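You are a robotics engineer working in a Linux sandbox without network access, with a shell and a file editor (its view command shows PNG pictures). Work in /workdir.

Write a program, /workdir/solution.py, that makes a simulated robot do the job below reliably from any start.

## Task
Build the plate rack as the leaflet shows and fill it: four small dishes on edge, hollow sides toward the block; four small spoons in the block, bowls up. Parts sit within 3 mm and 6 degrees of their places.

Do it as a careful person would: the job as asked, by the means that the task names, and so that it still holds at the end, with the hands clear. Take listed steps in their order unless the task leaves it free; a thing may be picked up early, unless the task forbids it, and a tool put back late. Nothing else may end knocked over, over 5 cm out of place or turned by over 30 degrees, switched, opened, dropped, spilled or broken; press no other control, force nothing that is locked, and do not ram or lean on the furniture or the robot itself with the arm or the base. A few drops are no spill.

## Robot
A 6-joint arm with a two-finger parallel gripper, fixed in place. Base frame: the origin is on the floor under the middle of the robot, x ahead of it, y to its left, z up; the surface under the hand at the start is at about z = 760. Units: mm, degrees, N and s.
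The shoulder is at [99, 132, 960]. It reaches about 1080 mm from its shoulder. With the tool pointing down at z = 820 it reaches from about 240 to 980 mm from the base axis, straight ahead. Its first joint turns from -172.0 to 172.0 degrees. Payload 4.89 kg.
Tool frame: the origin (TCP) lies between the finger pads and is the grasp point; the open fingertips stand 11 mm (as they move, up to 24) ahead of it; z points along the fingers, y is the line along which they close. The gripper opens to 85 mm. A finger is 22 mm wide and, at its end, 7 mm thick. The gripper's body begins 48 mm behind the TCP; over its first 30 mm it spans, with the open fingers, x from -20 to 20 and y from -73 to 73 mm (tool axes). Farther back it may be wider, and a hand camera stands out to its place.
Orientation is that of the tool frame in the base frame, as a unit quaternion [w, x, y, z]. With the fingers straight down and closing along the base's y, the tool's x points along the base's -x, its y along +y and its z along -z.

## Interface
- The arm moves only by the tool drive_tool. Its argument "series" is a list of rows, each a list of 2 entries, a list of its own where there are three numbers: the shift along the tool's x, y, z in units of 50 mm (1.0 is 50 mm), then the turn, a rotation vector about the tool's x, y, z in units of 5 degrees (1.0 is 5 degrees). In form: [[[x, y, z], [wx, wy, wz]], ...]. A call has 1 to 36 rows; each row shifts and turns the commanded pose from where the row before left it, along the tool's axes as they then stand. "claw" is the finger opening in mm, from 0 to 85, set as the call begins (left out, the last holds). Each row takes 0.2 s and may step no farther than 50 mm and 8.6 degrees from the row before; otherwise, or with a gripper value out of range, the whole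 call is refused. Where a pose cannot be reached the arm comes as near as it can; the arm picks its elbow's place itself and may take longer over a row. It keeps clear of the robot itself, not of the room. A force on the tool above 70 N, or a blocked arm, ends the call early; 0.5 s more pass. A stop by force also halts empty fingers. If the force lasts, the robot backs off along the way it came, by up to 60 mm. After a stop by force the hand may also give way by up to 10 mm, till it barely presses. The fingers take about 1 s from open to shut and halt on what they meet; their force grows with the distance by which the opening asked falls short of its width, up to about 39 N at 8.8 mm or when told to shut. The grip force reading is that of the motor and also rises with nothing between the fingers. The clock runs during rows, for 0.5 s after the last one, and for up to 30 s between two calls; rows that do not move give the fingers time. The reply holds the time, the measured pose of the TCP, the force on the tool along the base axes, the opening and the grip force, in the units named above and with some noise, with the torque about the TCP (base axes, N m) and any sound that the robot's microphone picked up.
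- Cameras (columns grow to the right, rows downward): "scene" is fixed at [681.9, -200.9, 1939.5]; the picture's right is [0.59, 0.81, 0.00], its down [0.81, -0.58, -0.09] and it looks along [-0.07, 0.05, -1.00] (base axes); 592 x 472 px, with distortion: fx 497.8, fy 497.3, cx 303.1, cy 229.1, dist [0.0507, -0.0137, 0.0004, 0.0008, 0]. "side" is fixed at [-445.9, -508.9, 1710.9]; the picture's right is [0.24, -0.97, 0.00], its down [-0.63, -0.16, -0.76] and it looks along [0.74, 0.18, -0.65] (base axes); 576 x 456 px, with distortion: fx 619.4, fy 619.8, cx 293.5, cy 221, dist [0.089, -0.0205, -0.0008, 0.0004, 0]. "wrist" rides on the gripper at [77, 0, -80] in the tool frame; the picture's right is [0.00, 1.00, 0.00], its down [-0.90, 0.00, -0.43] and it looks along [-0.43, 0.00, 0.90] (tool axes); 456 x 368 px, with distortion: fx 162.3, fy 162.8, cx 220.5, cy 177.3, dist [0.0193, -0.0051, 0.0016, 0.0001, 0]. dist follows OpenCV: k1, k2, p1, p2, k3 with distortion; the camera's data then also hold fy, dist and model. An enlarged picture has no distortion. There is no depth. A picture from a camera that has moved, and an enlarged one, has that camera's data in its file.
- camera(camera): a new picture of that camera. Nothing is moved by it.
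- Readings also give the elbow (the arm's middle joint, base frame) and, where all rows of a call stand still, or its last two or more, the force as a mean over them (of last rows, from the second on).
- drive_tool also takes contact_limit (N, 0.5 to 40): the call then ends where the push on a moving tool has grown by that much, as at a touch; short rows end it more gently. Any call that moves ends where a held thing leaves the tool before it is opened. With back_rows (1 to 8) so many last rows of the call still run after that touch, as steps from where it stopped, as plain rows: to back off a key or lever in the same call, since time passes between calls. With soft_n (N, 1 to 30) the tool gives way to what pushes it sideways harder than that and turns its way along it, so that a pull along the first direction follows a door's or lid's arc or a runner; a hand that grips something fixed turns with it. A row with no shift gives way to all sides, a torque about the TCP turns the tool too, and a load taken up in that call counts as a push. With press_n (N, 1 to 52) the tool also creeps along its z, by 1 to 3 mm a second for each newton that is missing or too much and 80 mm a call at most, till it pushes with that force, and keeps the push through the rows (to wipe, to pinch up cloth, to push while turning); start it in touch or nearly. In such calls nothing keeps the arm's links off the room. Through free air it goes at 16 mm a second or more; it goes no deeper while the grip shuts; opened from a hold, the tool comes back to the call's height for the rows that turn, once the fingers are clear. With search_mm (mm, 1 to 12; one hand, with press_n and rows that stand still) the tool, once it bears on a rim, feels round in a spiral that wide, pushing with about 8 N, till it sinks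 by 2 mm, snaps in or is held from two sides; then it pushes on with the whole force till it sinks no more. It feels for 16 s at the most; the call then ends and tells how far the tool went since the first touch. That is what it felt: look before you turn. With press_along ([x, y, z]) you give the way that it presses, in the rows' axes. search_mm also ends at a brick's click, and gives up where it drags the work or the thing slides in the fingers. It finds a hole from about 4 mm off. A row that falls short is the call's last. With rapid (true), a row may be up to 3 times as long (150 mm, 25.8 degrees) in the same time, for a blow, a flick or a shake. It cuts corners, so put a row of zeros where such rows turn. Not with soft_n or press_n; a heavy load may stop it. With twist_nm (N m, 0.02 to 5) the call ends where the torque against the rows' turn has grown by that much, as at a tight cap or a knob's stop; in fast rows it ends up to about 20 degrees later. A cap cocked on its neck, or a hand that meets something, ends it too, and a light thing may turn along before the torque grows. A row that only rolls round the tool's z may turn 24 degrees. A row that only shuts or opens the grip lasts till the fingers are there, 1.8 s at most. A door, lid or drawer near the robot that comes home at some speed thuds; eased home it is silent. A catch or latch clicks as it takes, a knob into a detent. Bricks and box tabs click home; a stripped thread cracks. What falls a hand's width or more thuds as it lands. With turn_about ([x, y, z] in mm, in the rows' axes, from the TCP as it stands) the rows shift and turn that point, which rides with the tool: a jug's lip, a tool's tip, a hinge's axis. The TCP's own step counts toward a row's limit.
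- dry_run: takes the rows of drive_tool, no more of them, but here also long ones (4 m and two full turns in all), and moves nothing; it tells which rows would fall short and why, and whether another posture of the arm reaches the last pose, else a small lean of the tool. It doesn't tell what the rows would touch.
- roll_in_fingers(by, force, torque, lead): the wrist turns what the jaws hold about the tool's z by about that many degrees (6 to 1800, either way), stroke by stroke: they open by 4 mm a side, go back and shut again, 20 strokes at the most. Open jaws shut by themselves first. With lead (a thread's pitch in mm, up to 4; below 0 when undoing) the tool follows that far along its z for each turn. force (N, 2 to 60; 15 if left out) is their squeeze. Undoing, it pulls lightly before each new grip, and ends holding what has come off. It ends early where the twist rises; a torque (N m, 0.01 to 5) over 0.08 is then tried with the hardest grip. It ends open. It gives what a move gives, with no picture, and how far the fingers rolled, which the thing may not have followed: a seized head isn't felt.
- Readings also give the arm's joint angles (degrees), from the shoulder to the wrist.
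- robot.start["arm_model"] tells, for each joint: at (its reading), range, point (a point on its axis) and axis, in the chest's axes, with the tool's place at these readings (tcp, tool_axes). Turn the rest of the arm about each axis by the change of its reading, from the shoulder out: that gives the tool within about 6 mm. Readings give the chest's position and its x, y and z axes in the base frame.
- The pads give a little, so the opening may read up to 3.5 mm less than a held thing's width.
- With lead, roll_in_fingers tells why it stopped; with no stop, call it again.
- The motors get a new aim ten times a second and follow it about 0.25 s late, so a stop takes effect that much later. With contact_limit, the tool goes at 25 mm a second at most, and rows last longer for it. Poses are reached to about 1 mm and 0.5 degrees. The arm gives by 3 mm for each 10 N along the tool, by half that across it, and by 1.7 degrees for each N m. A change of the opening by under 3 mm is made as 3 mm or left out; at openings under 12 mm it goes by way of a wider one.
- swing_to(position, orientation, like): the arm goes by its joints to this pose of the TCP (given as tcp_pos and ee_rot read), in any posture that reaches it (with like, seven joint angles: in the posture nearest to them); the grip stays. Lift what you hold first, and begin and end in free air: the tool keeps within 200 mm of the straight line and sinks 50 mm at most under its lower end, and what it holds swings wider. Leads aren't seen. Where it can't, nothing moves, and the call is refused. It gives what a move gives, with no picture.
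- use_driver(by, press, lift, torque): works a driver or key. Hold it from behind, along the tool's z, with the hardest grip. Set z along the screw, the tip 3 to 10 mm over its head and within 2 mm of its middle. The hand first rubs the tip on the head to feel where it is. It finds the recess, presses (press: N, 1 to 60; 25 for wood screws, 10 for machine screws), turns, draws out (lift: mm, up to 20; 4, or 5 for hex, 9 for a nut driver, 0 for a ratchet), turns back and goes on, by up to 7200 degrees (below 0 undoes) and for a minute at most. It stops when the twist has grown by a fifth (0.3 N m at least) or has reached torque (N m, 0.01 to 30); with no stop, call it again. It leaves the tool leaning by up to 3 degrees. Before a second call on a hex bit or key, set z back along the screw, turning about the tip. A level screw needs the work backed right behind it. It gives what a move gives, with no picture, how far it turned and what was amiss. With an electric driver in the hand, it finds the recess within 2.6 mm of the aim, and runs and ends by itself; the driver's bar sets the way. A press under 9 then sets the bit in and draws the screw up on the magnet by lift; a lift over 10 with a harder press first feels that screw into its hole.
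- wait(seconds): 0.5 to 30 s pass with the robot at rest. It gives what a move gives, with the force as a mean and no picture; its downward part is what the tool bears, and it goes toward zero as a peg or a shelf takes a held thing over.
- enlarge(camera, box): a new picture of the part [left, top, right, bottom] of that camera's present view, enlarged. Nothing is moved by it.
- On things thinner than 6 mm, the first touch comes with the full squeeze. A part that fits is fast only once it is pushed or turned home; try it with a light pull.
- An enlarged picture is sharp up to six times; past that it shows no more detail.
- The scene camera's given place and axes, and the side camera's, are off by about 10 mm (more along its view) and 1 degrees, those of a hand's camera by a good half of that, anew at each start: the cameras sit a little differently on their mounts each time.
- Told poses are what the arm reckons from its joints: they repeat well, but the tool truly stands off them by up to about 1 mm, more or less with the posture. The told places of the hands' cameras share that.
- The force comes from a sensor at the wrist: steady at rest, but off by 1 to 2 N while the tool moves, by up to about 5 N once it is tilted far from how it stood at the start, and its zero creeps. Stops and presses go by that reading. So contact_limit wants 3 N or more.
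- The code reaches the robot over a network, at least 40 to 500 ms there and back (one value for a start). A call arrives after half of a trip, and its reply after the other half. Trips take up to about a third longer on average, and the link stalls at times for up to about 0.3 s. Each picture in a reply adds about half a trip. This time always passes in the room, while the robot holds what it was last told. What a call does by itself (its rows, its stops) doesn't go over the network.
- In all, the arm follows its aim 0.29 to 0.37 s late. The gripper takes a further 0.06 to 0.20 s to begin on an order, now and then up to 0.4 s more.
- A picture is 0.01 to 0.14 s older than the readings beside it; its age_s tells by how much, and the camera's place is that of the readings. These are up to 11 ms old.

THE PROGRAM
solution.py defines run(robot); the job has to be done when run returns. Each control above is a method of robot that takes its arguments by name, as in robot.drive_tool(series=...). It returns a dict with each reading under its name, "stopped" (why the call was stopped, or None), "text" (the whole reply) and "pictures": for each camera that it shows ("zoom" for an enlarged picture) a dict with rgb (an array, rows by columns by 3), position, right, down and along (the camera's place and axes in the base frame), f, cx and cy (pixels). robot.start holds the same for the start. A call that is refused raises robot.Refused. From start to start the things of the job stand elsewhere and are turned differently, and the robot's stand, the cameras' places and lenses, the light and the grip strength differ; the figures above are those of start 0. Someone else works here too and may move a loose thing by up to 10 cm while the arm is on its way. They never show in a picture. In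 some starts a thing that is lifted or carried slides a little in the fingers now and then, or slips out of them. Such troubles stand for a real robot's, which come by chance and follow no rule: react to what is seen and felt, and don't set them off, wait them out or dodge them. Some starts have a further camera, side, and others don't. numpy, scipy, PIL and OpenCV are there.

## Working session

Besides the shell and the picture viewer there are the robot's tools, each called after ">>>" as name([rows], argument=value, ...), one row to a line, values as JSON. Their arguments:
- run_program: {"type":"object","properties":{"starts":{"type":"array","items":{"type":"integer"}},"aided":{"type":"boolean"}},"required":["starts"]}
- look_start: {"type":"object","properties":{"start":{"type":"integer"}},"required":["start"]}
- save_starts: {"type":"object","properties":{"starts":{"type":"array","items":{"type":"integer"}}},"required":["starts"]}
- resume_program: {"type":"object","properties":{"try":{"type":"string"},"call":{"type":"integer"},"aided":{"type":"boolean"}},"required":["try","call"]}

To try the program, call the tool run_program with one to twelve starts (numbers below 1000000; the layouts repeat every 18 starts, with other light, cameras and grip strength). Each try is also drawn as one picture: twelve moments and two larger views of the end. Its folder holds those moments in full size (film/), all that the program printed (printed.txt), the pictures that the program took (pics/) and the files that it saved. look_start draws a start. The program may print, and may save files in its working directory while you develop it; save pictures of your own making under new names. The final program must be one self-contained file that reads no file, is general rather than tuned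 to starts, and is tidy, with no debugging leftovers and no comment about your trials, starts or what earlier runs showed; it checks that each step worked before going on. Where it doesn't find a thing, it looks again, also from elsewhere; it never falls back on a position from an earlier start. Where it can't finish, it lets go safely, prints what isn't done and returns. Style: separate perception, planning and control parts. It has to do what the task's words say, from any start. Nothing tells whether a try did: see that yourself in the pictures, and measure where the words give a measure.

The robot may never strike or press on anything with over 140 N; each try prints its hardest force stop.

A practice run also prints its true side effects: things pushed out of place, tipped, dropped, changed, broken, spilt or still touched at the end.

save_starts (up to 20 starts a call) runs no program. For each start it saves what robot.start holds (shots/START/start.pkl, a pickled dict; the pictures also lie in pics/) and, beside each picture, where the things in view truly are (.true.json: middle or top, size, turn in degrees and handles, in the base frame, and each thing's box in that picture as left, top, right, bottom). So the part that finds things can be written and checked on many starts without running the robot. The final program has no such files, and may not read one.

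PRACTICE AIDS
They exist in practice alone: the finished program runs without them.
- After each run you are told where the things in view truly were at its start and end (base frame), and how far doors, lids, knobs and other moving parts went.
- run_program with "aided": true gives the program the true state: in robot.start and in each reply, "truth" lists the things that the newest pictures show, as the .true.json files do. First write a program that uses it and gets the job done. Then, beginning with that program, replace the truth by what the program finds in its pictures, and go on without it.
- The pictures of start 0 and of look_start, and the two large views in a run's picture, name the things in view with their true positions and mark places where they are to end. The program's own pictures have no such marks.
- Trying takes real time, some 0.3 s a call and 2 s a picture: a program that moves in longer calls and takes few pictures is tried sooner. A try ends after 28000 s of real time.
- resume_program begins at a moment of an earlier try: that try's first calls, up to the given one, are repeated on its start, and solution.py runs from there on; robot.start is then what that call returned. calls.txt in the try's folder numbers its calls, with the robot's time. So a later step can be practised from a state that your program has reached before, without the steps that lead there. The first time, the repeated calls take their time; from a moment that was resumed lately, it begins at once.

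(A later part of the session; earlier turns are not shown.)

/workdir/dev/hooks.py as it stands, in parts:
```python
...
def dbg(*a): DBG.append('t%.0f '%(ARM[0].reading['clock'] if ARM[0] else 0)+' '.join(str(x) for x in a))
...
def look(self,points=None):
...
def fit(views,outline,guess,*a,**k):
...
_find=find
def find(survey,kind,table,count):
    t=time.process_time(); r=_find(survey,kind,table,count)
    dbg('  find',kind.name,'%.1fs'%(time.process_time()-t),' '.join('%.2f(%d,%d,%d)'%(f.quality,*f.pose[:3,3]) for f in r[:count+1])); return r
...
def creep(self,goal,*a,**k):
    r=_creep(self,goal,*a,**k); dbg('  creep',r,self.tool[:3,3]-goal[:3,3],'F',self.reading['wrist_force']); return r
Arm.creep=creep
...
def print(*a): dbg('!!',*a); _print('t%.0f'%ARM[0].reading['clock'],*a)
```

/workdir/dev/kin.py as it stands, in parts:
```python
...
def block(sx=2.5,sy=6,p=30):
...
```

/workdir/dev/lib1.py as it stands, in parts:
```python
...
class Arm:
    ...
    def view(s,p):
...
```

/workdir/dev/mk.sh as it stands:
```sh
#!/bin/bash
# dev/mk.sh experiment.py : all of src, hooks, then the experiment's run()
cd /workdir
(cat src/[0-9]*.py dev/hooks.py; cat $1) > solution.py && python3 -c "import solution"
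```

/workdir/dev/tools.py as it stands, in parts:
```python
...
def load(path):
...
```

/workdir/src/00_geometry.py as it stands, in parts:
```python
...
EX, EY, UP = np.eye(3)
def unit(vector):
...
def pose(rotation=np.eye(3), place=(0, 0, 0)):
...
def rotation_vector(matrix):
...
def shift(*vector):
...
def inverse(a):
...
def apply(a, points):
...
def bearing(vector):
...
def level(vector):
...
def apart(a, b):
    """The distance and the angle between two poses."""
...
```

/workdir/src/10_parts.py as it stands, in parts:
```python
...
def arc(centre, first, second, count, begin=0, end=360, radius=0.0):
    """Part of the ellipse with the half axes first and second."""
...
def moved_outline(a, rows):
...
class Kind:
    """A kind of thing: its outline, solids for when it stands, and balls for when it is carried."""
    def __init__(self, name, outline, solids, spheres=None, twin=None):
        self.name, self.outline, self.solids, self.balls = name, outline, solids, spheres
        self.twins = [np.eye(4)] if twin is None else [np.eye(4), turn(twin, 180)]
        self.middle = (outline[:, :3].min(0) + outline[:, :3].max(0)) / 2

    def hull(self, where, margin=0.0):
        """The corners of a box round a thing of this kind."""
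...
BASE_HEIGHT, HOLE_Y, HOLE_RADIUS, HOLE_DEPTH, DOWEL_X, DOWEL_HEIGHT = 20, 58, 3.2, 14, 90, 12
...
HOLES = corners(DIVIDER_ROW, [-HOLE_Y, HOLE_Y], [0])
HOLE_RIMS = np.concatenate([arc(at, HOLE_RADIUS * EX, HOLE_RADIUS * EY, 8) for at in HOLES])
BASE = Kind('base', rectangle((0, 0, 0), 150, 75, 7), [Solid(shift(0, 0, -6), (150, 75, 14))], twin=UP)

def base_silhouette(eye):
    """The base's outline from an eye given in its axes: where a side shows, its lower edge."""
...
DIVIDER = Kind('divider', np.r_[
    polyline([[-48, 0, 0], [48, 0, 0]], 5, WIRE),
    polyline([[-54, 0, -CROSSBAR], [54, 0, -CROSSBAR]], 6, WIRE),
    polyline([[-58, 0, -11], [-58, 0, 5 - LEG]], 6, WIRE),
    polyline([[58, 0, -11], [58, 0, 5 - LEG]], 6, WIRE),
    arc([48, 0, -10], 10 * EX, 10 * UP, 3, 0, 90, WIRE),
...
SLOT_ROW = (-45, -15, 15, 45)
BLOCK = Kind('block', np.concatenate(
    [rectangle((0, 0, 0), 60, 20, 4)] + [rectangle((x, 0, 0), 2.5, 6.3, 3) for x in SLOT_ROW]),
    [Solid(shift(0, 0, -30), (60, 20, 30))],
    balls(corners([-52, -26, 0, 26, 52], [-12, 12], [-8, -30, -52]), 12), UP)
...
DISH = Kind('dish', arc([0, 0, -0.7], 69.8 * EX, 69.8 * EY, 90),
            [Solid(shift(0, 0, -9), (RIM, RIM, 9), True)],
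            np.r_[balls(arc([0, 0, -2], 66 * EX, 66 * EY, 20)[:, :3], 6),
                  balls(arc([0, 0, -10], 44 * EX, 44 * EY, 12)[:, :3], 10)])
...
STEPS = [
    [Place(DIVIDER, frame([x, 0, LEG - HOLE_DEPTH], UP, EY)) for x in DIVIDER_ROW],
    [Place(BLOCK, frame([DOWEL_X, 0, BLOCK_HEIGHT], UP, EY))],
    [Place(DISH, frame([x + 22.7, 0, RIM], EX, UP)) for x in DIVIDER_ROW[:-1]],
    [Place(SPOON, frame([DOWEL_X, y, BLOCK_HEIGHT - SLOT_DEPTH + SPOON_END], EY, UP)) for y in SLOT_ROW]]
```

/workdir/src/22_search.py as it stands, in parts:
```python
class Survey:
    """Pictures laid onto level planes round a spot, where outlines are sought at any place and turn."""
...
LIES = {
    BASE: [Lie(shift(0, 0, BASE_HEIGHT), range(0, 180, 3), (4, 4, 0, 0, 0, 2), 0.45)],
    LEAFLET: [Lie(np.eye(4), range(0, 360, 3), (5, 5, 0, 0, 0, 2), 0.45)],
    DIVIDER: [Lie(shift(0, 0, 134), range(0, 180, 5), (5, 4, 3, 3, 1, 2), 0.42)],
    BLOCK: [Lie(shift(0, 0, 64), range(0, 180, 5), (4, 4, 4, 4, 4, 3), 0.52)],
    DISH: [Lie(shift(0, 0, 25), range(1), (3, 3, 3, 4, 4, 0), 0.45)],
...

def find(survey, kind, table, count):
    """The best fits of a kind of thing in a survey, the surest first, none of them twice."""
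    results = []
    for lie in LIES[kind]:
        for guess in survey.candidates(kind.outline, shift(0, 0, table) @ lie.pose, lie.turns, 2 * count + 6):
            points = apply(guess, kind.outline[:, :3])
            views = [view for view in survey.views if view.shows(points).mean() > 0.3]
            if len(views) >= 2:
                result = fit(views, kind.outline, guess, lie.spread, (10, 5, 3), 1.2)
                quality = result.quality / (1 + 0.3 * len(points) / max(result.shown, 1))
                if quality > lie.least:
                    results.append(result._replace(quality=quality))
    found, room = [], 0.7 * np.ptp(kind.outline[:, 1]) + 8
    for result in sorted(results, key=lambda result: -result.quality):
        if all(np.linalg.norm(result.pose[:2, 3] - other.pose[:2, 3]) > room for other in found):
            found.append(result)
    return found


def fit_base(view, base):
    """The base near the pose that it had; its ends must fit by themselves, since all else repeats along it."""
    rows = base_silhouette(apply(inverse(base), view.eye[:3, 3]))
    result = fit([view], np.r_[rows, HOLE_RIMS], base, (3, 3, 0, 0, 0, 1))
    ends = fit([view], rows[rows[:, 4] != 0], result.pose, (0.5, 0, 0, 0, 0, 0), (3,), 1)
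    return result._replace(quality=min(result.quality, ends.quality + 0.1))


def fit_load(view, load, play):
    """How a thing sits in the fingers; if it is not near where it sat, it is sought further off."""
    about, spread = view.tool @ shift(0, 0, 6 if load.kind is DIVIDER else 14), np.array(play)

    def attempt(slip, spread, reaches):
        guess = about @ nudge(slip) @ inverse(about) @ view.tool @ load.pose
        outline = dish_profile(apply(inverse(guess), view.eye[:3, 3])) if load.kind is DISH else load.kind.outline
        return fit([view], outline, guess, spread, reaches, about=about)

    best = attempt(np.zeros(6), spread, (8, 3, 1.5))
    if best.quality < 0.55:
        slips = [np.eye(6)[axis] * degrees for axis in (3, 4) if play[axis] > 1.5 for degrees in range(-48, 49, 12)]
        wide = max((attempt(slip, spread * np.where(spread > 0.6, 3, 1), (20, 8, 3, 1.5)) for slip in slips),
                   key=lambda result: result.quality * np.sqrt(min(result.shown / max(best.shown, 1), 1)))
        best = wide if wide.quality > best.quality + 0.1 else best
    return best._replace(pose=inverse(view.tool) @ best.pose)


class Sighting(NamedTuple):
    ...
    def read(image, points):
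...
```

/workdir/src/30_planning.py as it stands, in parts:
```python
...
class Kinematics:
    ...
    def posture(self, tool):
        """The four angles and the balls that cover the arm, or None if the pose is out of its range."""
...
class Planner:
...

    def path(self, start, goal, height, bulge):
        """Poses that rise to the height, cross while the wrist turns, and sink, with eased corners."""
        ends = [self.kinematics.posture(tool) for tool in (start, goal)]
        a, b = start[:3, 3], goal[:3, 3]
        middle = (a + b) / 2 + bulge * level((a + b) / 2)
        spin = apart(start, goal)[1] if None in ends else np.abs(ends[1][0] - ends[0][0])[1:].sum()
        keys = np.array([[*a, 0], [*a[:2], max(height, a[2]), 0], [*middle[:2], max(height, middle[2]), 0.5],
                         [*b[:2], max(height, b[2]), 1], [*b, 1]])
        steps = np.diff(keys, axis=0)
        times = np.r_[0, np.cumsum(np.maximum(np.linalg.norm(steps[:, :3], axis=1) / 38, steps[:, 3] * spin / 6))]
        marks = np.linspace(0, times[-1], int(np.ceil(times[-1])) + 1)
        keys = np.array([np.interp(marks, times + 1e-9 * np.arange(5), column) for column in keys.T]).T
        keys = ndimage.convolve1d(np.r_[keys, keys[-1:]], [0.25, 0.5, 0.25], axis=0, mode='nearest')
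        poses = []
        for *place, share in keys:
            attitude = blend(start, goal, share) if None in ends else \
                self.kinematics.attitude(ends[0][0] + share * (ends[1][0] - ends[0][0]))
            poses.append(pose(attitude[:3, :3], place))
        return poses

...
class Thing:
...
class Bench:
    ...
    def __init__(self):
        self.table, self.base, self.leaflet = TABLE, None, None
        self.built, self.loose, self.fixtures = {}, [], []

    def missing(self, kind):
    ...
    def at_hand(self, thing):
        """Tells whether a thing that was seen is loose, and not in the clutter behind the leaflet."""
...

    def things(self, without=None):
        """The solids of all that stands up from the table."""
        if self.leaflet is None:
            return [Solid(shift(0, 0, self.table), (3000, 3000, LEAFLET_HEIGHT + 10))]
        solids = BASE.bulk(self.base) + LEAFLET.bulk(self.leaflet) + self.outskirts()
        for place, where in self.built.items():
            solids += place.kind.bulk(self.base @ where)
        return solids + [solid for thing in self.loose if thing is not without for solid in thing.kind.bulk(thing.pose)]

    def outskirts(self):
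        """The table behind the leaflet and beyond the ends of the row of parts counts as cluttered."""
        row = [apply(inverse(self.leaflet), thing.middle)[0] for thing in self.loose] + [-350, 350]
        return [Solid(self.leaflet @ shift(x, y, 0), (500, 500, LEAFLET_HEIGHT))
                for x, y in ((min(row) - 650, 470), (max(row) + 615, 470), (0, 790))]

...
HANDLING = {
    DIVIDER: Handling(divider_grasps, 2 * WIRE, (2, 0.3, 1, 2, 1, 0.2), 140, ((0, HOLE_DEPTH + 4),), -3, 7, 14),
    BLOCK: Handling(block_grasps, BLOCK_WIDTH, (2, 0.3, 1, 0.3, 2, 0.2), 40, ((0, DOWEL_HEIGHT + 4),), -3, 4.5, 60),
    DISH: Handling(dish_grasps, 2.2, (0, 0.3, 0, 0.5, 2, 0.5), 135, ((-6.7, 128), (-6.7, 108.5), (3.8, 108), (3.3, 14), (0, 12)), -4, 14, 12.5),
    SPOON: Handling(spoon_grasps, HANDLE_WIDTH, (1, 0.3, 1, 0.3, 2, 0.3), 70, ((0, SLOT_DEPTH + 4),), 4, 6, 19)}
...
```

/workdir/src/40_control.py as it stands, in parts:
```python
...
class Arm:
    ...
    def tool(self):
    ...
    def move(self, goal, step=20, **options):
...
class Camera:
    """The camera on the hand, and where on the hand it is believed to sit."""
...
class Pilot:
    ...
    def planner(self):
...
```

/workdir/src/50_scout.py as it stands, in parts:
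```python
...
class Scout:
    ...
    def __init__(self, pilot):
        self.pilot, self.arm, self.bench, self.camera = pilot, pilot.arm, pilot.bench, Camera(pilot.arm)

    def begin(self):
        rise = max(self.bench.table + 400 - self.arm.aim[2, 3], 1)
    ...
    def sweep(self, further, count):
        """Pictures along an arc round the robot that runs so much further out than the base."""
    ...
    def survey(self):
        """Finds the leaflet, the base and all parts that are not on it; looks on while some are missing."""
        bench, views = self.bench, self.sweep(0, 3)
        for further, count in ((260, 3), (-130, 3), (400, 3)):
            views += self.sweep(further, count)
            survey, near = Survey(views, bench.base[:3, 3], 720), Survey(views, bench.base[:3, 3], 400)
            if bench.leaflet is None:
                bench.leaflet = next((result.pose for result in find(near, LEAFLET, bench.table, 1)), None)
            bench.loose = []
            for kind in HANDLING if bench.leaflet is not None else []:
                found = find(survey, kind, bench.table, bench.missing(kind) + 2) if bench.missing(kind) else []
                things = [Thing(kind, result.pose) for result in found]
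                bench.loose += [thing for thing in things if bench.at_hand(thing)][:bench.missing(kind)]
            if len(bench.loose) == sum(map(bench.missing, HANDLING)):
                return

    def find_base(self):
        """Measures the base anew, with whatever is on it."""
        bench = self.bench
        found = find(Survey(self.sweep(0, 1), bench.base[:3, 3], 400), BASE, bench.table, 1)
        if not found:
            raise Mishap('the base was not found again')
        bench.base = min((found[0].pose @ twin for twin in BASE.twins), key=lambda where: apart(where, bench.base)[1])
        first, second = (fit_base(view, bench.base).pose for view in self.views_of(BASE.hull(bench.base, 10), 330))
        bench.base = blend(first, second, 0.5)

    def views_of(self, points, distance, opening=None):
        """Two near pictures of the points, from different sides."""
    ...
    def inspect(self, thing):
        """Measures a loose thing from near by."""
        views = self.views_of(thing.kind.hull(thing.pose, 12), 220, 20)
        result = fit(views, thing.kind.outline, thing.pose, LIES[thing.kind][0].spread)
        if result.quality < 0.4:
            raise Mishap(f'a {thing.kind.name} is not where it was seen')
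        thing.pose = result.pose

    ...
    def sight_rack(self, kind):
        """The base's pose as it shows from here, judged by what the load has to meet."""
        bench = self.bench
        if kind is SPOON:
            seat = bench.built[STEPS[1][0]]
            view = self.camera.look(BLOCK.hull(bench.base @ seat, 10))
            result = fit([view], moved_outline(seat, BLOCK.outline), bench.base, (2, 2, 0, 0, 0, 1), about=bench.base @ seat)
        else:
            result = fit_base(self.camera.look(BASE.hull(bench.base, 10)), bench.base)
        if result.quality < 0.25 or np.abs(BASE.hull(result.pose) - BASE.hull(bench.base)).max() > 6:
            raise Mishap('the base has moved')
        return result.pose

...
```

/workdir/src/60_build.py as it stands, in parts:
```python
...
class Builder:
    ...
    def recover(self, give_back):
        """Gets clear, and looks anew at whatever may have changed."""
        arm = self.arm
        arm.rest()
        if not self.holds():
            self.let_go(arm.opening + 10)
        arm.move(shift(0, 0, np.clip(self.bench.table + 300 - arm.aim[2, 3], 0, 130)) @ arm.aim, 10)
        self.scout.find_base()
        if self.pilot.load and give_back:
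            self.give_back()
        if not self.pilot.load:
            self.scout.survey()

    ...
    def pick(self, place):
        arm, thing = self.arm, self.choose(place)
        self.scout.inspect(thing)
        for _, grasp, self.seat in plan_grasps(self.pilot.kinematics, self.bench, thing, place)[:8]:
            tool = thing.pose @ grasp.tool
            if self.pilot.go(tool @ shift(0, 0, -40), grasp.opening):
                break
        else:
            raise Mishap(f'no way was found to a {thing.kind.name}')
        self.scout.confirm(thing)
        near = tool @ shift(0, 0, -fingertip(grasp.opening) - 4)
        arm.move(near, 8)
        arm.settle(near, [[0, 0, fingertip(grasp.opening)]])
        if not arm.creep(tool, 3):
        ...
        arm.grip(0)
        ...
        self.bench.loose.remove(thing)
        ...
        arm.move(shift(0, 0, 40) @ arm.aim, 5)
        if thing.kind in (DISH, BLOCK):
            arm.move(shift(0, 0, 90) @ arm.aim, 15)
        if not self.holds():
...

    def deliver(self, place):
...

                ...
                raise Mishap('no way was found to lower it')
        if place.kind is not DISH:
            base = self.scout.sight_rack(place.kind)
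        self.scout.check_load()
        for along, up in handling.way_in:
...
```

View /workdir/pics/a.png

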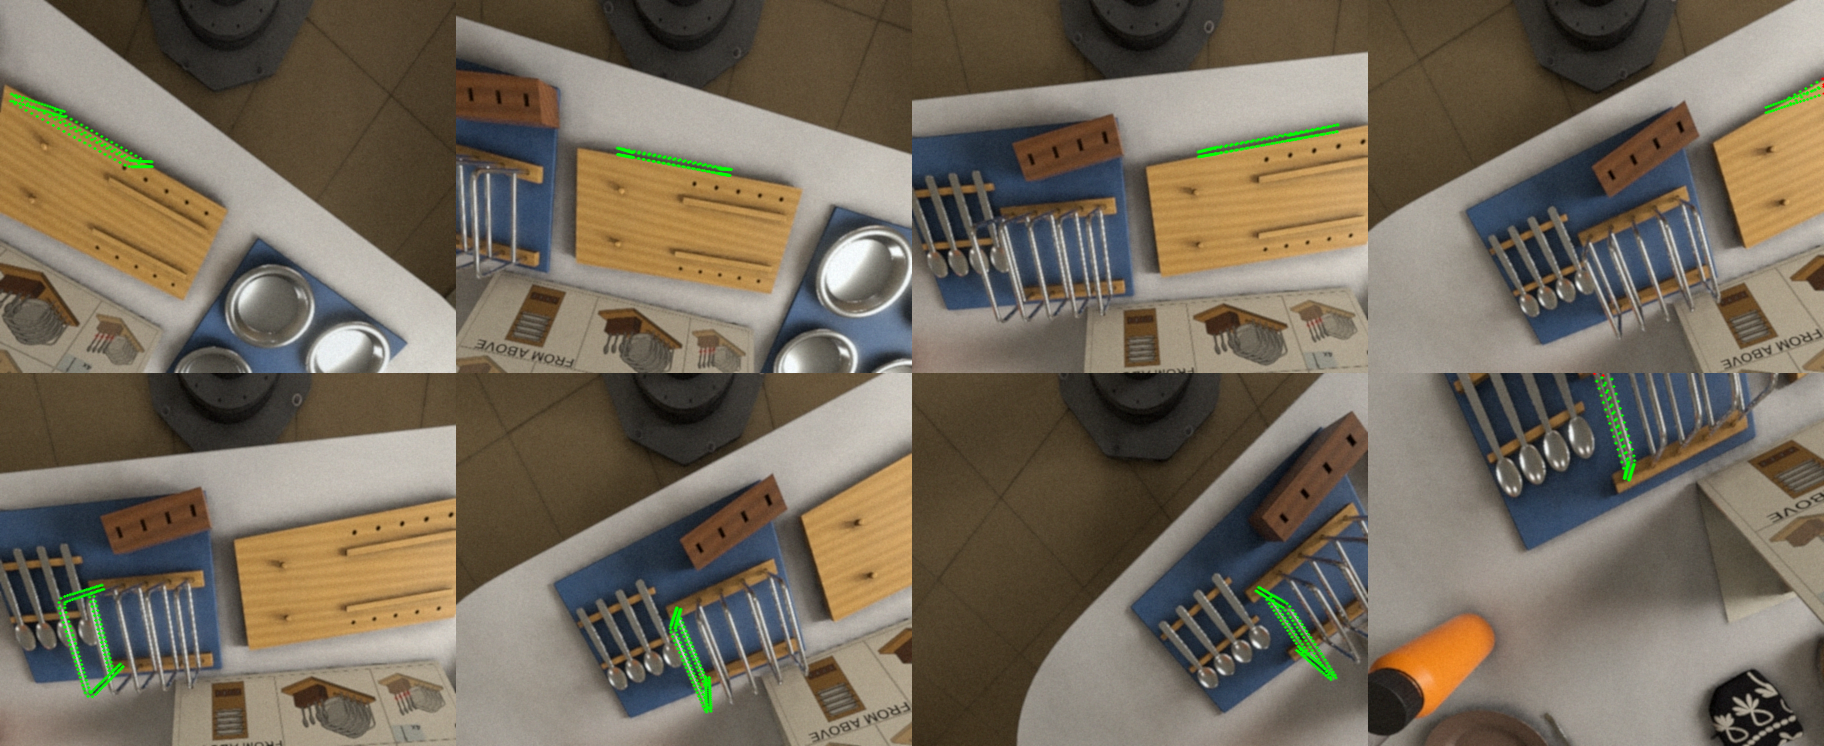

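```bash
cd /workdir; python3 - <<'E'
def sub(p,a,b):
    s=open(p).read(); assert a in s,(p,a); open(p,'w').write(s.replace(a,b))
P='src/10_parts.py'
sub(P,'''        self.middle = (outline[:, :3].min(0) + outline[:, :3].max(0)) / 2
''','''        self.middle = (outline[:, :3].min(0) + outline[:, :3].max(0)) / 2
        self.normal = np.linalg.svd(outline[:, :3] - outline[:, :3].mean(0), full_matrices=False)[2][2]
''')
sub(P,'''HOLE_RIMS = np.concatenate([arc(at, HOLE_RADIUS * EX, HOLE_RADIUS * EY, 8) for at in HOLES])
''','')
sub(P,'''for y in SLOT_ROW]]''','''for y in SLOT_ROW]]


def rack_outline(built, eye):
    """What shows well of the rack from an eye given in the base's axes: base, free holes and block."""
    parts = [base_silhouette(eye)]
    for place in STEPS[0]:
        if place not in built:
            parts += [arc([place.pose[0, 3], y, 0], HOLE_RADIUS * EX, HOLE_RADIUS * EY, 8) for y in (-HOLE_Y, HOLE_Y)]
    return np.concatenate(parts + [moved_outline(built[place], BLOCK.outline) for place in STEPS[1] if place in built])''')
P='src/22_search.py'
sub(P,'''def find(survey, kind, table, count):
    """The best fits of a kind of thing in a survey, the surest first, none of them twice."""
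    results = []
    for lie in LIES[kind]:''','''def find(survey, kind, table, count, lies=None):
    """The best fits of a kind of thing in a survey, the surest first, none of them twice.

    A flat outline that is only seen edge on fits any long edge, and is left out.
    """
    results = []
    for lie in lies or LIES[kind]:''')
sub(P,'''            if len(views) >= 2:
''','''            sights = unit([apply(inverse(guess), view.eye[:3, 3]) - kind.middle for view in views] or [EX])
            if len(views) >= 2 and np.abs(sights @ kind.normal).max() > 0.2:
''')
s=open(P).read(); a=s.index('def fit_base'); b=s.index('def fit_load')
s=s[:a]+'''def fit_rack(views, base, built):
    """The base near the pose that it had."""
    outline = rack_outline(built, apply(inverse(base), np.mean([view.eye[:3, 3] for view in views], axis=0)))
    return fit(views, outline, base, (3, 3, 0, 0, 0, 1))


'''+s[b:]
s=s.replace('(5, 4, 3, 3, 1, 2), 0.42)','(5, 4, 3, 3, 1, 2), 0.37)')
open(p:=P,'w').write(s)
P='src/30_planning.py'
sub(P,'''    def path(self, start, goal, height, bulge):''','''    def lifted(self, tool, height):
        """The pose raised to the height, and drawn in toward the robot as far as its reach demands."""
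        raised = shift(0, 0, max(height - tool[2, 3], 0)) @ tool
        choices = (shift(-back * level(tool[:3, 3] - self.kinematics.foot)) @ raised for back in range(0, 300, 15))
        return next((choice for choice in choices if self.kinematics.posture(choice)), raised)

    def path(self, start, goal, height, bulge):''')
sub(P,'''        keys = np.array([[*a, 0], [*a[:2], max(height, a[2]), 0], [*middle[:2], max(height, middle[2]), 0.5],
                         [*b[:2], max(height, b[2]), 1], [*b, 1]])
''','''        over_a, over_b = (self.lifted(tool, height)[:3, 3] for tool in (start, goal))
        middle = (over_a + over_b) / 2 + bulge * level(a + b)
        keys = np.c_[[a, over_a, middle, over_b, b], [0, 0, 0.5, 1, 1]]
''')
sub(P,'''        middle = (a + b) / 2 + bulge * level((a + b) / 2)
''','')
sub(P,'''        self.built, self.loose, self.fixtures = {}, [], []
''','''        self.built, self.loose, self.fixtures, self.row = {}, [], [], [-350, 350]
''')
sub(P,'''    def things(self, without=None):''','''    def note(self, things):
        self.loose = things
        self.row += [apply(inverse(self.leaflet), thing.middle)[0] for thing in things]

    def things(self, without=None):''')
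sub(P,'''        row = [apply(inverse(self.leaflet), thing.middle)[0] for thing in self.loose] + [-350, 350]
''','')
sub(P,"((min(row) - 650, 470), (max(row) + 615, 470), (0, 790))","((min(self.row) - 650, 470), (max(self.row) + 615, 470), (0, 790))")
P='src/50_scout.py'
sub(P,'''Camera(pilot.arm)
''','''Camera(pilot.arm)
        self.misses = []
''')
sub(P,'''            bench.loose = []
            for kind in HANDLING if bench.leaflet is not None else []:
                found = find(survey, kind, bench.table, bench.missing(kind) + 2) if bench.missing(kind) else []
                things = [Thing(kind, result.pose) for result in found]
                bench.loose += [thing for thing in things if bench.at_hand(thing)][:bench.missing(kind)]
            if len(bench.loose) == sum(map(bench.missing, HANDLING)):
                return
''','''            if bench.leaflet is not None:
                bench.note([thing for kind in HANDLING if bench.missing(kind) for thing in self.loose_things(survey, kind)])
            if len(bench.loose) == sum(map(bench.missing, HANDLING)):
                return

    def loose_things(self, survey, kind):
        """As many of a kind as are missing on the rack; a spot where a near look showed none counts less."""
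        def credit(result):
            return result.quality - 0.2 * sum(miss.kind is kind and apart(miss.pose, result.pose)[0] < 20 for miss in self.misses)

        found = find(survey, kind, self.bench.table, self.bench.missing(kind) + 2)
        things = [Thing(kind, result.pose) for result in sorted(found, key=credit, reverse=True)]
        return [thing for thing in things if self.bench.at_hand(thing)][:self.bench.missing(kind)]
''')
sub(P,'''        found = find(Survey(self.sweep(0, 1), bench.base[:3, 3], 400), BASE, bench.table, 1)
''','''        tops = [moved_outline(where, place.kind.outline) for place, where in bench.built.items() if place.kind is BLOCK]
        rack = Kind('rack', np.concatenate([BASE.outline] + tops), [])
        lie = LIES[BASE][0]._replace(turns=range(0, 360, 3), least=0.35)
        found = find(Survey(self.sweep(0, 1), bench.base[:3, 3], 400), rack, bench.table, 1, [lie])
''')
sub(P,'''        first, second = (fit_base(view, bench.base).pose for view in self.views_of(BASE.hull(bench.base, 10), 330))
''','''        first, second = (fit_rack([view], bench.base, bench.built).pose for view in self.views_of(BASE.hull(bench.base, 10), 330))
''')
sub(P,'''        if result.quality < 0.4:
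''','''        if result.quality < 0.38:
            self.misses.append(thing)
''')
sub(P,"result = fit_base(self.camera.look(BASE.hull(bench.base, 10)), bench.base)","result = fit_rack([self.camera.look(BASE.hull(bench.base, 10))], bench.base, bench.built)")
P='src/60_build.py'
sub(P,'''        arm.move(shift(0, 0, np.clip(self.bench.table + 300 - arm.aim[2, 3], 0, 130)) @ arm.aim, 10)''','''        arm.move(self.pilot.planner.lifted(arm.aim, min(self.bench.table + 300, arm.aim[2, 3] + 130)), 10)''')
sub(P,'''        if thing.kind in (DISH, BLOCK):
            arm.move(shift(0, 0, 90) @ arm.aim, 15)''','''        arm.move(shift(0, 0, 110 if thing.kind is DIVIDER else 90) @ arm.aim, 15)''')
sub(P,'''        if place.kind is not DISH:
            base = self.scout.sight_rack(place.kind)
''','''        seen = self.scout.sight_rack(place.kind)
        if place.kind is not DISH:
            base = seen
''')
P='dev/hooks.py'
sub(P,'''def find(survey,kind,table,count):
    t=time.process_time(); r=_find(survey,kind,table,count)''','''def find(survey,kind,table,count,*a):
    t=time.process_time(); r=_find(survey,kind,table,count,*a)''')
sub(P,'''dbg('  creep',r,self.tool[:3,3]-goal[:3,3],'F',self.reading['wrist_force']); return r''','''dbg('  creep',r,self.tool[:3,3]-goal[:3,3],'rot',rotation_vector(self.tool@inverse(goal)),'F',self.reading['wrist_force']); return r''')
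E
cat > dev/t19.py <<'E'
exec(open('dev/t7.py').read().split('if __name__==')[0])
for run in ('021_start3','021_start9'):
  L=load(run); n=0
  for v in L:
    if v.caller=='check_base':
        B=v.fits[0][1]; built={p:p.pose for p in (STEPS[0]+STEPS[1])[:n]}; n+=1
        r=fit_rack([v],B@shift(1,1,0),built); print(run,v.index,'%.2f %.2f | shifted'%(v.fits[0][2],r.quality),np.array([fit_rack([v],B@shift(*d,0),built).quality for d in ((30,0),(-30,0),(60,0),(0,20))]),r.pose[:2,3],'%.2f'%bearing(r.pose[:3,0]))
E
python3 dev/t19.py; python3 dev/t17.py 022_start12 022_start9 | grep divider
```

```text
021_start3 29 0.77 0.77 | shifted [0.37 0.39 0.31 0.34] [ 544.65 -233.67] -135.03
021_start3 36 0.73 0.77 | shifted [0.39 0.33 0.22 0.24] [ 545.12 -233.42] -135.05
021_start3 43 0.63 0.68 | shifted [0.31 0.29 0.32 0.18] [ 545.28 -233.54] -135.06
021_start3 50 0.62 0.77 | shifted [0.48 0.37 0.38 0.2 ] [ 544.88 -233.33] -135.07
021_start3 57 0.53 0.61 | shifted [0.14 0.26 0.46 0.19] [ 544.76 -233.48] -135.11
021_start3 63 0.51 0.63 | shifted [0.48 0.41 0.64 0.4 ] [ 545.03 -233.38] -135.07
021_start3 69 0.41 0.65 | shifted [0.28 0.35 0.33 0.19] [ 545.52 -232.81] -135.08
021_start9 47 0.72 0.72 | shifted [0.35 0.42 0.3  0.26] [ 684.55 -305.12] -135.34
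021_start9 54 0.72 0.75 | shifted [0.28 0.4  0.21 0.33] [ 684.67 -304.9 ] -135.42
021_start9 61 0.66 0.74 | shifted [0.29 0.33 0.24 0.21] [ 684.73 -305.  ] -135.45
021_start9 68 0.65 0.76 | shifted [0.25 0.21 0.33 0.34] [ 684.88 -305.22] -135.45
021_start9 75 0.64 0.79 | shifted [0.36 0.41 0.13 0.18] [ 685.04 -305.09] -135.45
021_start9 81 0.54 0.72 | shifted [0.5  0.27 0.41 0.35] [ 685.48 -305.29] -135.46
021_start9 87 0.41 0.67 | shifted [0.39 0.32 0.3  0.24] [ 684.52 -303.71] -135.65
021_start9 93 0.45 0.74 | shifted [0.25 0.35 0.37 0.23] [ 684.57 -303.79] -135.68
  divider  true 0.53 0.50 0.50 0.46 0.43 | false 0.48 0.37 0.27
  divider  true 0.49 0.48 0.48 0.46 0.42 | false 0.32 0.30 0.29
```

```bash
cd /workdir; sed -i 's/if result.quality < 0.25 or np.abs(BASE.hull/if result.quality < 0.48 or np.abs(BASE.hull/' src/50_scout.py; dev/mk.sh dev/none.py
```

```text
(no output)
```

>>> run_program(starts=[3,9,12])

```text
start 3: the program ran to its end; ended at 1781 s after 1050 calls; force stops 0; side effects: none; picture: runs/023_start3/film.png
truly, at the start (base frame, mm): plate rack base middle [544.0, -233.0, 776.0], turned -135.0 degrees; wire divider middle [394.0, -384.0, 833.0], turned -135.0 degrees; wire divider middle [371.0, -407.0, 833.0], turned -135.0 degrees; wire divider middle [348.0, -429.0, 833.0], turned -135.0 degrees; wire divider middle [326.0, -452.0, 833.0], turned -135.0 degrees; wire divider middle [303.0, -475.0, 833.0], turned -135.0 degrees; small steel dish middle [811.0, 118.0, 777.0], turned 46.0 degrees; small steel dish middle [696.0, -1.0, 777.0], turned 46.0 degrees; small steel dish middle [986.0, -35.0, 777.0], turned -113.0 degrees; small steel dish middle [838.0, -145.0, 777.0], turned 53.0 degrees; spoon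 block middle [342.0, -253.0, 796.0], turned -66.0 degrees; small steel spoon middle [248.0, -464.0, 778.0], turned -135.0 degrees; small steel spoon middle [225.0, -487.0, 778.0], turned -135.0 degrees; small steel spoon middle [202.0, -509.0, 778.0], turned -135.0 degrees; small steel spoon middle [180.0, -532.0, 778.0], turned -135.0 degrees; plate rack leaflet middle [626.0, -413.0, 893.0], turned -135.0 degrees
truly, at the end (base frame, mm): plate rack base middle [545.0, -233.0, 776.0], turned -135.0 degrees; wire divider middle [635.0, -143.0, 831.0], turned -135.0 degrees; wire divider middle [614.0, -165.0, 831.0], turned -135.0 degrees; wire divider middle [593.0, -186.0, 831.0], turned -135.0 degrees; wire divider middle [571.0, -207.0, 831.0], turned -135.0 degrees; wire divider middle [548.0, -230.0, 831.0], turned -135.0 degrees; small steel dish middle [584.0, -195.0, 849.0], turned -43.0 degrees; small steel dish middle [627.0, -152.0, 849.0], turned -41.0 degrees; small steel dish middle [563.0, -215.0, 849.0], turned 137.0 degrees; small steel dish middle [606.0, -173.0, 849.0], turned -38.0 degrees; spoon block middle [481.0, -297.0, 810.0], turned -135.0 degrees; small steel spoon middle [516.0, -331.0, 864.0], turned -135.0 degrees; small steel spoon middle [494.0, -310.0, 864.0], turned -135.0 degrees; small steel spoon middle [473.0, -289.0, 864.0], turned -135.0 degrees; small steel spoon middle [452.0, -267.0, 864.0], turned -135.0 degrees; plate rack leaflet middle [626.0, -413.0, 893.0], turned -135.0 degrees
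t326 Divider: it does not go in.
t642 Block: a block has moved.
t1212 Spoon: it does not go in.
t1319 Spoon: it does not go in.
t1411 Spoon: it does not go in.

start 9: the program ran to its end; ended at 1625 s after 1254 calls; force stops 0; side effects: none; picture: runs/023_start9/film.png
truly, at the start (base frame, mm): plate rack base middle [686.0, -304.0, 776.0], turned -135.0 degrees; wire divider middle [535.0, -455.0, 833.0], turned -135.0 degrees; wire divider middle [512.0, -478.0, 833.0], turned -135.0 degrees; wire divider middle [490.0, -500.0, 833.0], turned -135.0 degrees; wire divider middle [467.0, -523.0, 833.0], turned -135.0 degrees; wire divider middle [444.0, -545.0, 833.0], turned -135.0 degrees; small steel dish middle [912.0, 56.0, 777.0], turned 50.0 degrees; small steel dish middle [806.0, -71.0, 777.0], turned 50.0 degrees; small steel dish middle [1120.0, -12.0, 776.0], turned 9.0 degrees; small steel dish middle [933.0, -178.0, 777.0], turned 50.0 degrees; spoon block middle [622.0, -162.0, 790.0], turned 96.0 degrees; small steel spoon middle [389.0, -535.0, 778.0], turned -135.0 degrees; small steel spoon middle [366.0, -557.0, 778.0], turned -135.0 degrees; small steel spoon middle [344.0, -580.0, 778.0], turned -135.0 degrees; small steel spoon middle [321.0, -603.0, 778.0], turned -135.0 degrees
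truly, at the end (base frame, mm): plate rack base middle [686.0, -304.0, 776.0], turned -135.0 degrees; wire divider middle [776.0, -214.0, 831.0], turned -135.0 degrees; wire divider middle [755.0, -235.0, 831.0], turned -135.0 degrees; wire divider middle [734.0, -256.0, 831.0], turned -135.0 degrees; wire divider middle [710.0, -280.0, 831.0], turned -135.0 degrees; wire divider middle [689.0, -300.0, 831.0], turned -135.0 degrees; small steel dish middle [726.0, -264.0, 849.0], turned -42.0 degrees; small steel dish middle [767.0, -222.0, 849.0], turned -41.0 degrees; small steel dish middle [1120.0, -11.0, 776.0], turned 9.0 degrees; small steel dish middle [747.0, -243.0, 849.0], turned -45.0 degrees; spoon block middle [622.0, -368.0, 810.0], turned 45.0 degrees; small steel spoon middle [389.0, -535.0, 778.0], turned -135.0 degrees; small steel spoon middle [366.0, -557.0, 778.0], turned -135.0 degrees; small steel spoon middle [344.0, -580.0, 778.0], turned -135.0 degrees; small steel spoon middle [321.0, -603.0, 778.0], turned -135.0 degrees
t764 Dish: no dish can be taken.
t882 Dish: no dish can be taken.
t1006 Dish: no dish can be taken.
t1129 Dish: no dish can be taken.
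t1253 Dish: no dish can be taken.
t1377 Dish: no dish can be taken.
t1500 Dish: no dish can be taken.
t1625 Dish: no dish can be taken.
t1625 Not done: a dish could not be set in

start 12: the program ran to its end; ended at 2602 s after 1895 calls; force stops 0; side effects: none; picture: runs/023_start12/film.png
truly, at the start (base frame, mm): plate rack base middle [452.0, -272.0, 776.0], turned -130.0 degrees; wire divider middle [323.0, -455.0, 833.0], turned -135.0 degrees; wire divider middle [300.0, -478.0, 833.0], turned -135.0 degrees; wire divider middle [278.0, -500.0, 833.0], turned -135.0 degrees; wire divider middle [255.0, -523.0, 833.0], turned -135.0 degrees; wire divider middle [232.0, -545.0, 833.0], turned -135.0 degrees; small steel dish middle [767.0, 39.0, 777.0], turned 44.0 degrees; small steel dish middle [647.0, -76.0, 777.0], turned 44.0 degrees; small steel dish middle [890.0, -91.0, 777.0], turned 44.0 degrees; small steel dish middle [762.0, -195.0, 777.0], turned 44.0 degrees; spoon block middle [216.0, -383.0, 798.0], turned -36.0 degrees; small steel spoon middle [177.0, -535.0, 778.0], turned -135.0 degrees; small steel spoon middle [154.0, -557.0, 778.0], turned -135.0 degrees; small steel spoon middle [132.0, -580.0, 778.0], turned -135.0 degrees; small steel spoon middle [109.0, -603.0, 778.0], turned -135.0 degrees; small blue board middle [209.0, -513.0, 771.0], turned -135.0 degrees
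truly, at the end (base frame, mm): plate rack base middle [455.0, -274.0, 776.0], turned -129.0 degrees; wire divider middle [516.0, -198.0, 831.0], turned -129.0 degrees; wire divider middle [498.0, -222.0, 831.0], turned -129.0 degrees; wire divider middle [536.0, -175.0, 831.0], turned -129.0 degrees; wire divider middle [478.0, -245.0, 831.0], turned -129.0 degrees; wire divider middle [458.0, -270.0, 831.0], turned -129.0 degrees; small steel dish middle [507.0, -206.0, 850.0], turned -36.0 degrees; small steel dish middle [526.0, -182.0, 850.0], turned -36.0 degrees; small steel dish middle [470.0, -253.0, 850.0], turned -36.0 degrees; small steel dish middle [491.0, -232.0, 849.0], turned -34.0 degrees; spoon block middle [398.0, -344.0, 810.0], turned 51.0 degrees; small steel spoon middle [435.0, -375.0, 864.0], turned -129.0 degrees; small steel spoon middle [412.0, -356.0, 864.0], turned -129.0 degrees; small steel spoon middle [390.0, -337.0, 864.0], turned -129.0 degrees; small steel spoon middle [331.0, -291.0, 812.0], turned -127.0 degrees; lid middle [138.0, -852.0, 997.0], turned 45.0 degrees
t205 Divider: a divider is not where it was seen.
t1087 Spoon: it does not go in.
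t1115 Spoon: the base has moved.
t1143 Spoon: the base has moved.
t1327 Spoon: it does not go in.
t1400 Spoon: it does not go in.
t1505 Spoon: it does not go in.
t1658 Spoon: no spoon can be taken.
t1821 Spoon: it is not in its place.
t1947 Spoon: no spoon can be taken.
t2078 Spoon: no spoon can be taken.
t2209 Spoon: no spoon can be taken.
t2340 Spoon: no spoon can be taken.
t2470 Spoon: no spoon can be taken.
t2601 Spoon: no spoon can be taken.
t2601 Not done: a spoon could not be set in
```

View /workdir/runs/023_start3/film.png

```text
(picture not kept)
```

```bash
cd /workdir; awk '/pick spoon/{p=1} p' runs/023_start3/debug.txt | grep -v "fit_rack\|contact_limit': 4" | cut -c1-150 | head -90
```

```text
t1107 == pick spoon w 12.7
t1116   fit inspect spoon [116, 117] q0.82 n192 [-0.29 -0.09  0.21] [ 0.    0.06 -0.07]
t1122   fit confirm spoon [118] q0.93 n62 [-0.1  -0.22 -0.06] [ 0.   -0.01  0.04]
t1130   creep True [ 1.61 -1.14  2.49] rot [-0.26 -0.06  0.18] F [0.7, 0.2, 7.7]
t1134 grip 0 [ 248.3 -463.4  797.6] F [-1.33, 2.04, 5.34] w 10.4  
t1138 == deliver spoon w 10.4
t1146   fit sight_rack 128 [119] q0.82 n106 [-0.77  0.19  0.  ] [ 0.    0.   -0.19]
t1146   fit attempt spoon [120] q0.54 n26 [-0.02  0.18 -0.19] [ 0.03 -0.61 -0.07]
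t1146   load q0.85 [-0.32  0.17  0.43] [ -0.08 -14.16   0.02]
t1154   creep True [-0.78  0.09 -0.13] rot [-0.07 -0.07  0.19] F [0.6, -1.2, 0.6]
t1165   stop {'contact_limit': 8} [ 502.5 -318.6  910.9] F [0.7, -0.5, 0.3] w 10.4 force 
t1166   creep False [-0.48  0.29 40.87] rot [-0.02  0.03  0.18] F [0.5, -0.3, -0.4]
t1178   stop {'contact_limit': 8} [ 503.2 -319.6  910.1] F [0.6, -0.2, 0.7] w 10.4 force 
t1179   creep False [ 0.07 -0.44 40.37] rot [-0.02  0.03  0.18] F [0.7, -0.6, 0.6]
t1184   stop {'contact_limit': 8} [ 501.4 -316.7  908.4] F [0.9, 0.2, 0.9] w 10.4 force 
t1185   creep False [ 0.18  0.42 38.37] rot [-0.16 -0.21 -0.22] F [1.1, 0.2, 0.3]
t1197   stop {'contact_limit': 8} [ 500.6 -319.5  907.9] F [0.2, -0.7, 1.7] w 10.4 force 
t1198   creep False [-0.61 -0.36 37.77] rot [ 0.25  0.13 -0.27] F [0.6, -0.3, 0.6]
t1210   stop {'contact_limit': 8} [ 503.5 -317.   906.3] F [0.7, -0.1, -0.1] w 10.4 force 
t1212   creep False [ 0.26 -0.06 36.37] rot [-0.02 -0.39 -0.06] F [0.8, 0.0, 0.0]
t1212 !! Spoon: it does not go in.
t1212 == recover  w 10.4
t1228   find rack 1.5s 0.61(545,-233,779) 0.51(418,-360,779)
t1238 == deliver spoon w 10.4
t1243   fit sight_rack 128 [126] q0.66 n128 [0.19 0.37 0.  ] [ 0.    0.   -0.19]
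t1243   fit attempt spoon [127] q0.51 n23 [ 0.15  0.07 -0.03] [ 0.01 -0.45 -0.1 ]
t1243   load q0.89 [-3.34 -0.    0.59] [-0.01 30.6   0.01]
t1256   creep True [-0.23  0.45  0.49] rot [-0.17  0.06  0.13] F [-0.4, -0.6, -0.5]
t1268   stop {'contact_limit': 8} [ 497.2 -312.8  902.6] F [0.5, -0.5, 2.1] w 10.4 force 
t1269   creep False [-0.23  0.15 39.39] rot [ 0.3  -0.02 -0.03] F [0.1, 0.0, 0.6]
t1280   stop {'contact_limit': 8} [ 498.2 -313.6  902.7] F [0.0, 0.0, 2.4] w 10.4 force 
t1282   creep False [-0.08  0.52 39.39] rot [ 0.02 -0.29  0.04] F [0.1, -0.1, 1.1]
t1293   stop {'contact_limit': 8} [ 496.2 -311.8  902.7] F [0.3, -1.0, 1.1] w 10.4 force 
t1294   creep False [-0.07  0.18 39.49] rot [0.16 0.04 0.02] F [0.8, -0.5, 0.7]
t1304   stop {'contact_limit': 8} [ 495.7 -314.2  902.9] F [0.6, -0.3, 2.0] w 10.4 force 
t1306   creep False [-0.56 -0.2  39.69] rot [ 0.26 -0.01 -0.17] F [0.4, -0.1, 1.2]
t1317   stop {'contact_limit': 8} [ 497.9 -311.6  902.8] F [-0.3, -0.9, 2.2] w 10.4 force 
t1319   creep False [-0.4   0.4  39.39] rot [ 0.16  0.03 -0.22] F [-0.2, -1.0, 1.7]
t1319 !! Spoon: it does not go in.
t1319 == recover  w 10.4
t1336   find rack 1.3s 0.61(545,-233,779) 0.50(418,-360,779)
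t1347 == deliver spoon w 10.4
t1353   fit sight_rack 128 [133] q0.82 n96 [-0.01  0.61  0.  ] [ 0.    0.   -0.12]
t1353   fit attempt spoon [134] q0.84 n28 [-0.5  -0.   -0.24] [ 0.    0.16 -0.01]
t1353   load q0.84 [ 0.28 -0.    0.43] [-0.01  0.16  0.  ]
t1359   creep True [-0.27  0.76 -0.35] rot [-0.04 -0.22  0.06] F [0.4, 0.1, 0.0]
t1370   stop {'contact_limit': 8} [ 497.2 -312.5  902.8] F [-0.6, 0.6, 1.7] w 10.4 force 
t1371   creep False [-0.27  0.36 38.95] rot [-0.28  0.27  0.07] F [-0.4, 0.7, 0.3]
t1377   stop {'contact_limit': 8} [ 498.1 -313.8  902.4] F [0.8, -0.1, 1.3] w 10.4 force 
t1378   creep False [-0.43  0.13 38.75] rot [ 0.04 -0.03  0.02] F [0.0, -0.3, 1.2]
t1386   stop {'contact_limit': 8} [ 495.8 -311.4  902.6] F [0.4, 0.6, 3.3] w 10.4 force 
t1388   creep False [-0.42  0.29 38.75] rot [ 0.04 -0.03  0.02] F [0.8, 0.3, 2.1]
t1399   stop {'contact_limit': 8} [ 496.4 -313.6  902.2] F [-0.1, 0.8, 2.2] w 10.4 force 
t1400   creep False [ 0.09  0.42 38.35] rot [ 0.04 -0.03  0.02] F [0.1, 0.4, 1.2]
t1409   stop {'contact_limit': 8} [ 497.7 -312.   902.1] F [-0.6, 0.3, 2.6] w 10.4 force 
t1411   creep False [-0.54 -0.19 38.25] rot [-0.04  0.06  0.01] F [-0.2, 0.4, 1.6]
t1411 !! Spoon: it does not go in.
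t1411 == recover  w 10.4
t1428   find rack 1.2s 0.61(545,-233,779) 0.51(418,-360,779)
t1458   creep True [-0.3 -0.9  1.4] rot [-0.39  0.1  -0.36] F [-1.0, 1.6, 4.9]
t1461 grip 19 [ 248.4 -463.5  798.2] F [-2.39, 1.08, 3.55] w 19.2  
t1518   find spoon 2.0s 0.77(227,-484,779) 0.76(250,-462,779) 0.76(204,-507,779) 0.71(182,-530,780)
t1518 == pick spoon w 84.7
t1530   fit inspect spoon [154, 155] q0.82 n192 [-0.45  0.06  0.66] [ 0.    0.01 -0.13]
t1535   fit confirm spoon [156] q0.96 n62 [-0.15 -0.17 -0.06] [0.   0.   0.09]
t1545   creep True [ 1.18 -1.52  2.17] rot [ 0.29 -0.24 -0.43] F [-0.2, -0.6, 5.9]
t1548 grip 0 [ 250.5 -462.3  798.2] F [-1.73, 2.41, 5.22] w 10.4  
t1553 == deliver spoon w 10.4
t1560   fit sight_rack 128 [157] q0.83 n104 [-0.01  0.28  0.  ] [ 0.   0.  -0.1]
t1560   fit attempt spoon [158] q0.62 n26 [ 0.07  0.09 -0.24] [ 0.01 -0.98 -0.04]
t1560   load q0.62 [-0.24  0.09  0.33] [-0.04 -0.98  0.02]
t1565   creep True [-0.12 -1.61  1.62] rot [ 0.04 -0.56 -0.03] F [-0.6, 0.3, 0.5]
t1576   stop {'contact_limit': 8} [ 500.4 -316.   908.8] F [0.5, -0.1, 0.9] w 10.4 force 
t1578   creep False [-0.12 -0.11 40.12] rot [-0.2  -0.18 -0.02] F [0.5, -0.5, 0.3]
t1586   creep True [ 0.42 -0.35  0.92] rot [ 0.12  0.19 -0.11] F [-0.1, 0.4, 0.2]
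t1586 == release spoon w 10.4
t1589 grip 19 [ 501.9 -317.4  868.8] F [0.08, -0.53, 0.43] w 19.6  
t1591   fit sees spoon [159] q0.54 n70 [-1.54  0.9   0.09] [ 0.1   1.5  -0.13]
t1591 == pick spoon w 19.6
t1602   fit inspect spoon [160, 161] q0.80 n192 [-0.71  0.2   0.74] [-0.    0.08 -0.07]
t1608   fit confirm spoon [162] q0.93 n64 [-0.02 -0.21 -0.16] [ 0.   -0.02  0.01]
t1614   creep True [ 1.  -0.8 -0.1] rot [0.06 0.06 0.23] F [-0.2, 2.2, 2.0]
t1617 grip 0 [ 227.6 -484.8  796.8] F [-0.27, 2.14, 1.99] w 10.4  
t1622 == deliver spoon w 10.4
t1629   fit sight_rack 128 [163] q0.76 n128 [-0.17  0.65  0.  ] [ 0.    0.   -0.08]
t1629   fit attempt spoon [164] q0.73 n28 [-0.16  0.41 -0.22] [ 0.06 -0.4  -0.38]
t1629   load q0.73 [-0.07  0.46  0.35] [-0.33 -0.4   0.2 ]
t1635   creep True [ 0.42 -0.87  0.63] rot [ 0.1  -0.38  0.19] F [-0.1, -0.2, 0.5]
t1643   creep True [ 0.32 -0.07 -0.57] rot [-0.23  0.04  0.16] F [0.6, 0.5, 0.8]
t1643 == release spoon w 10.4
```

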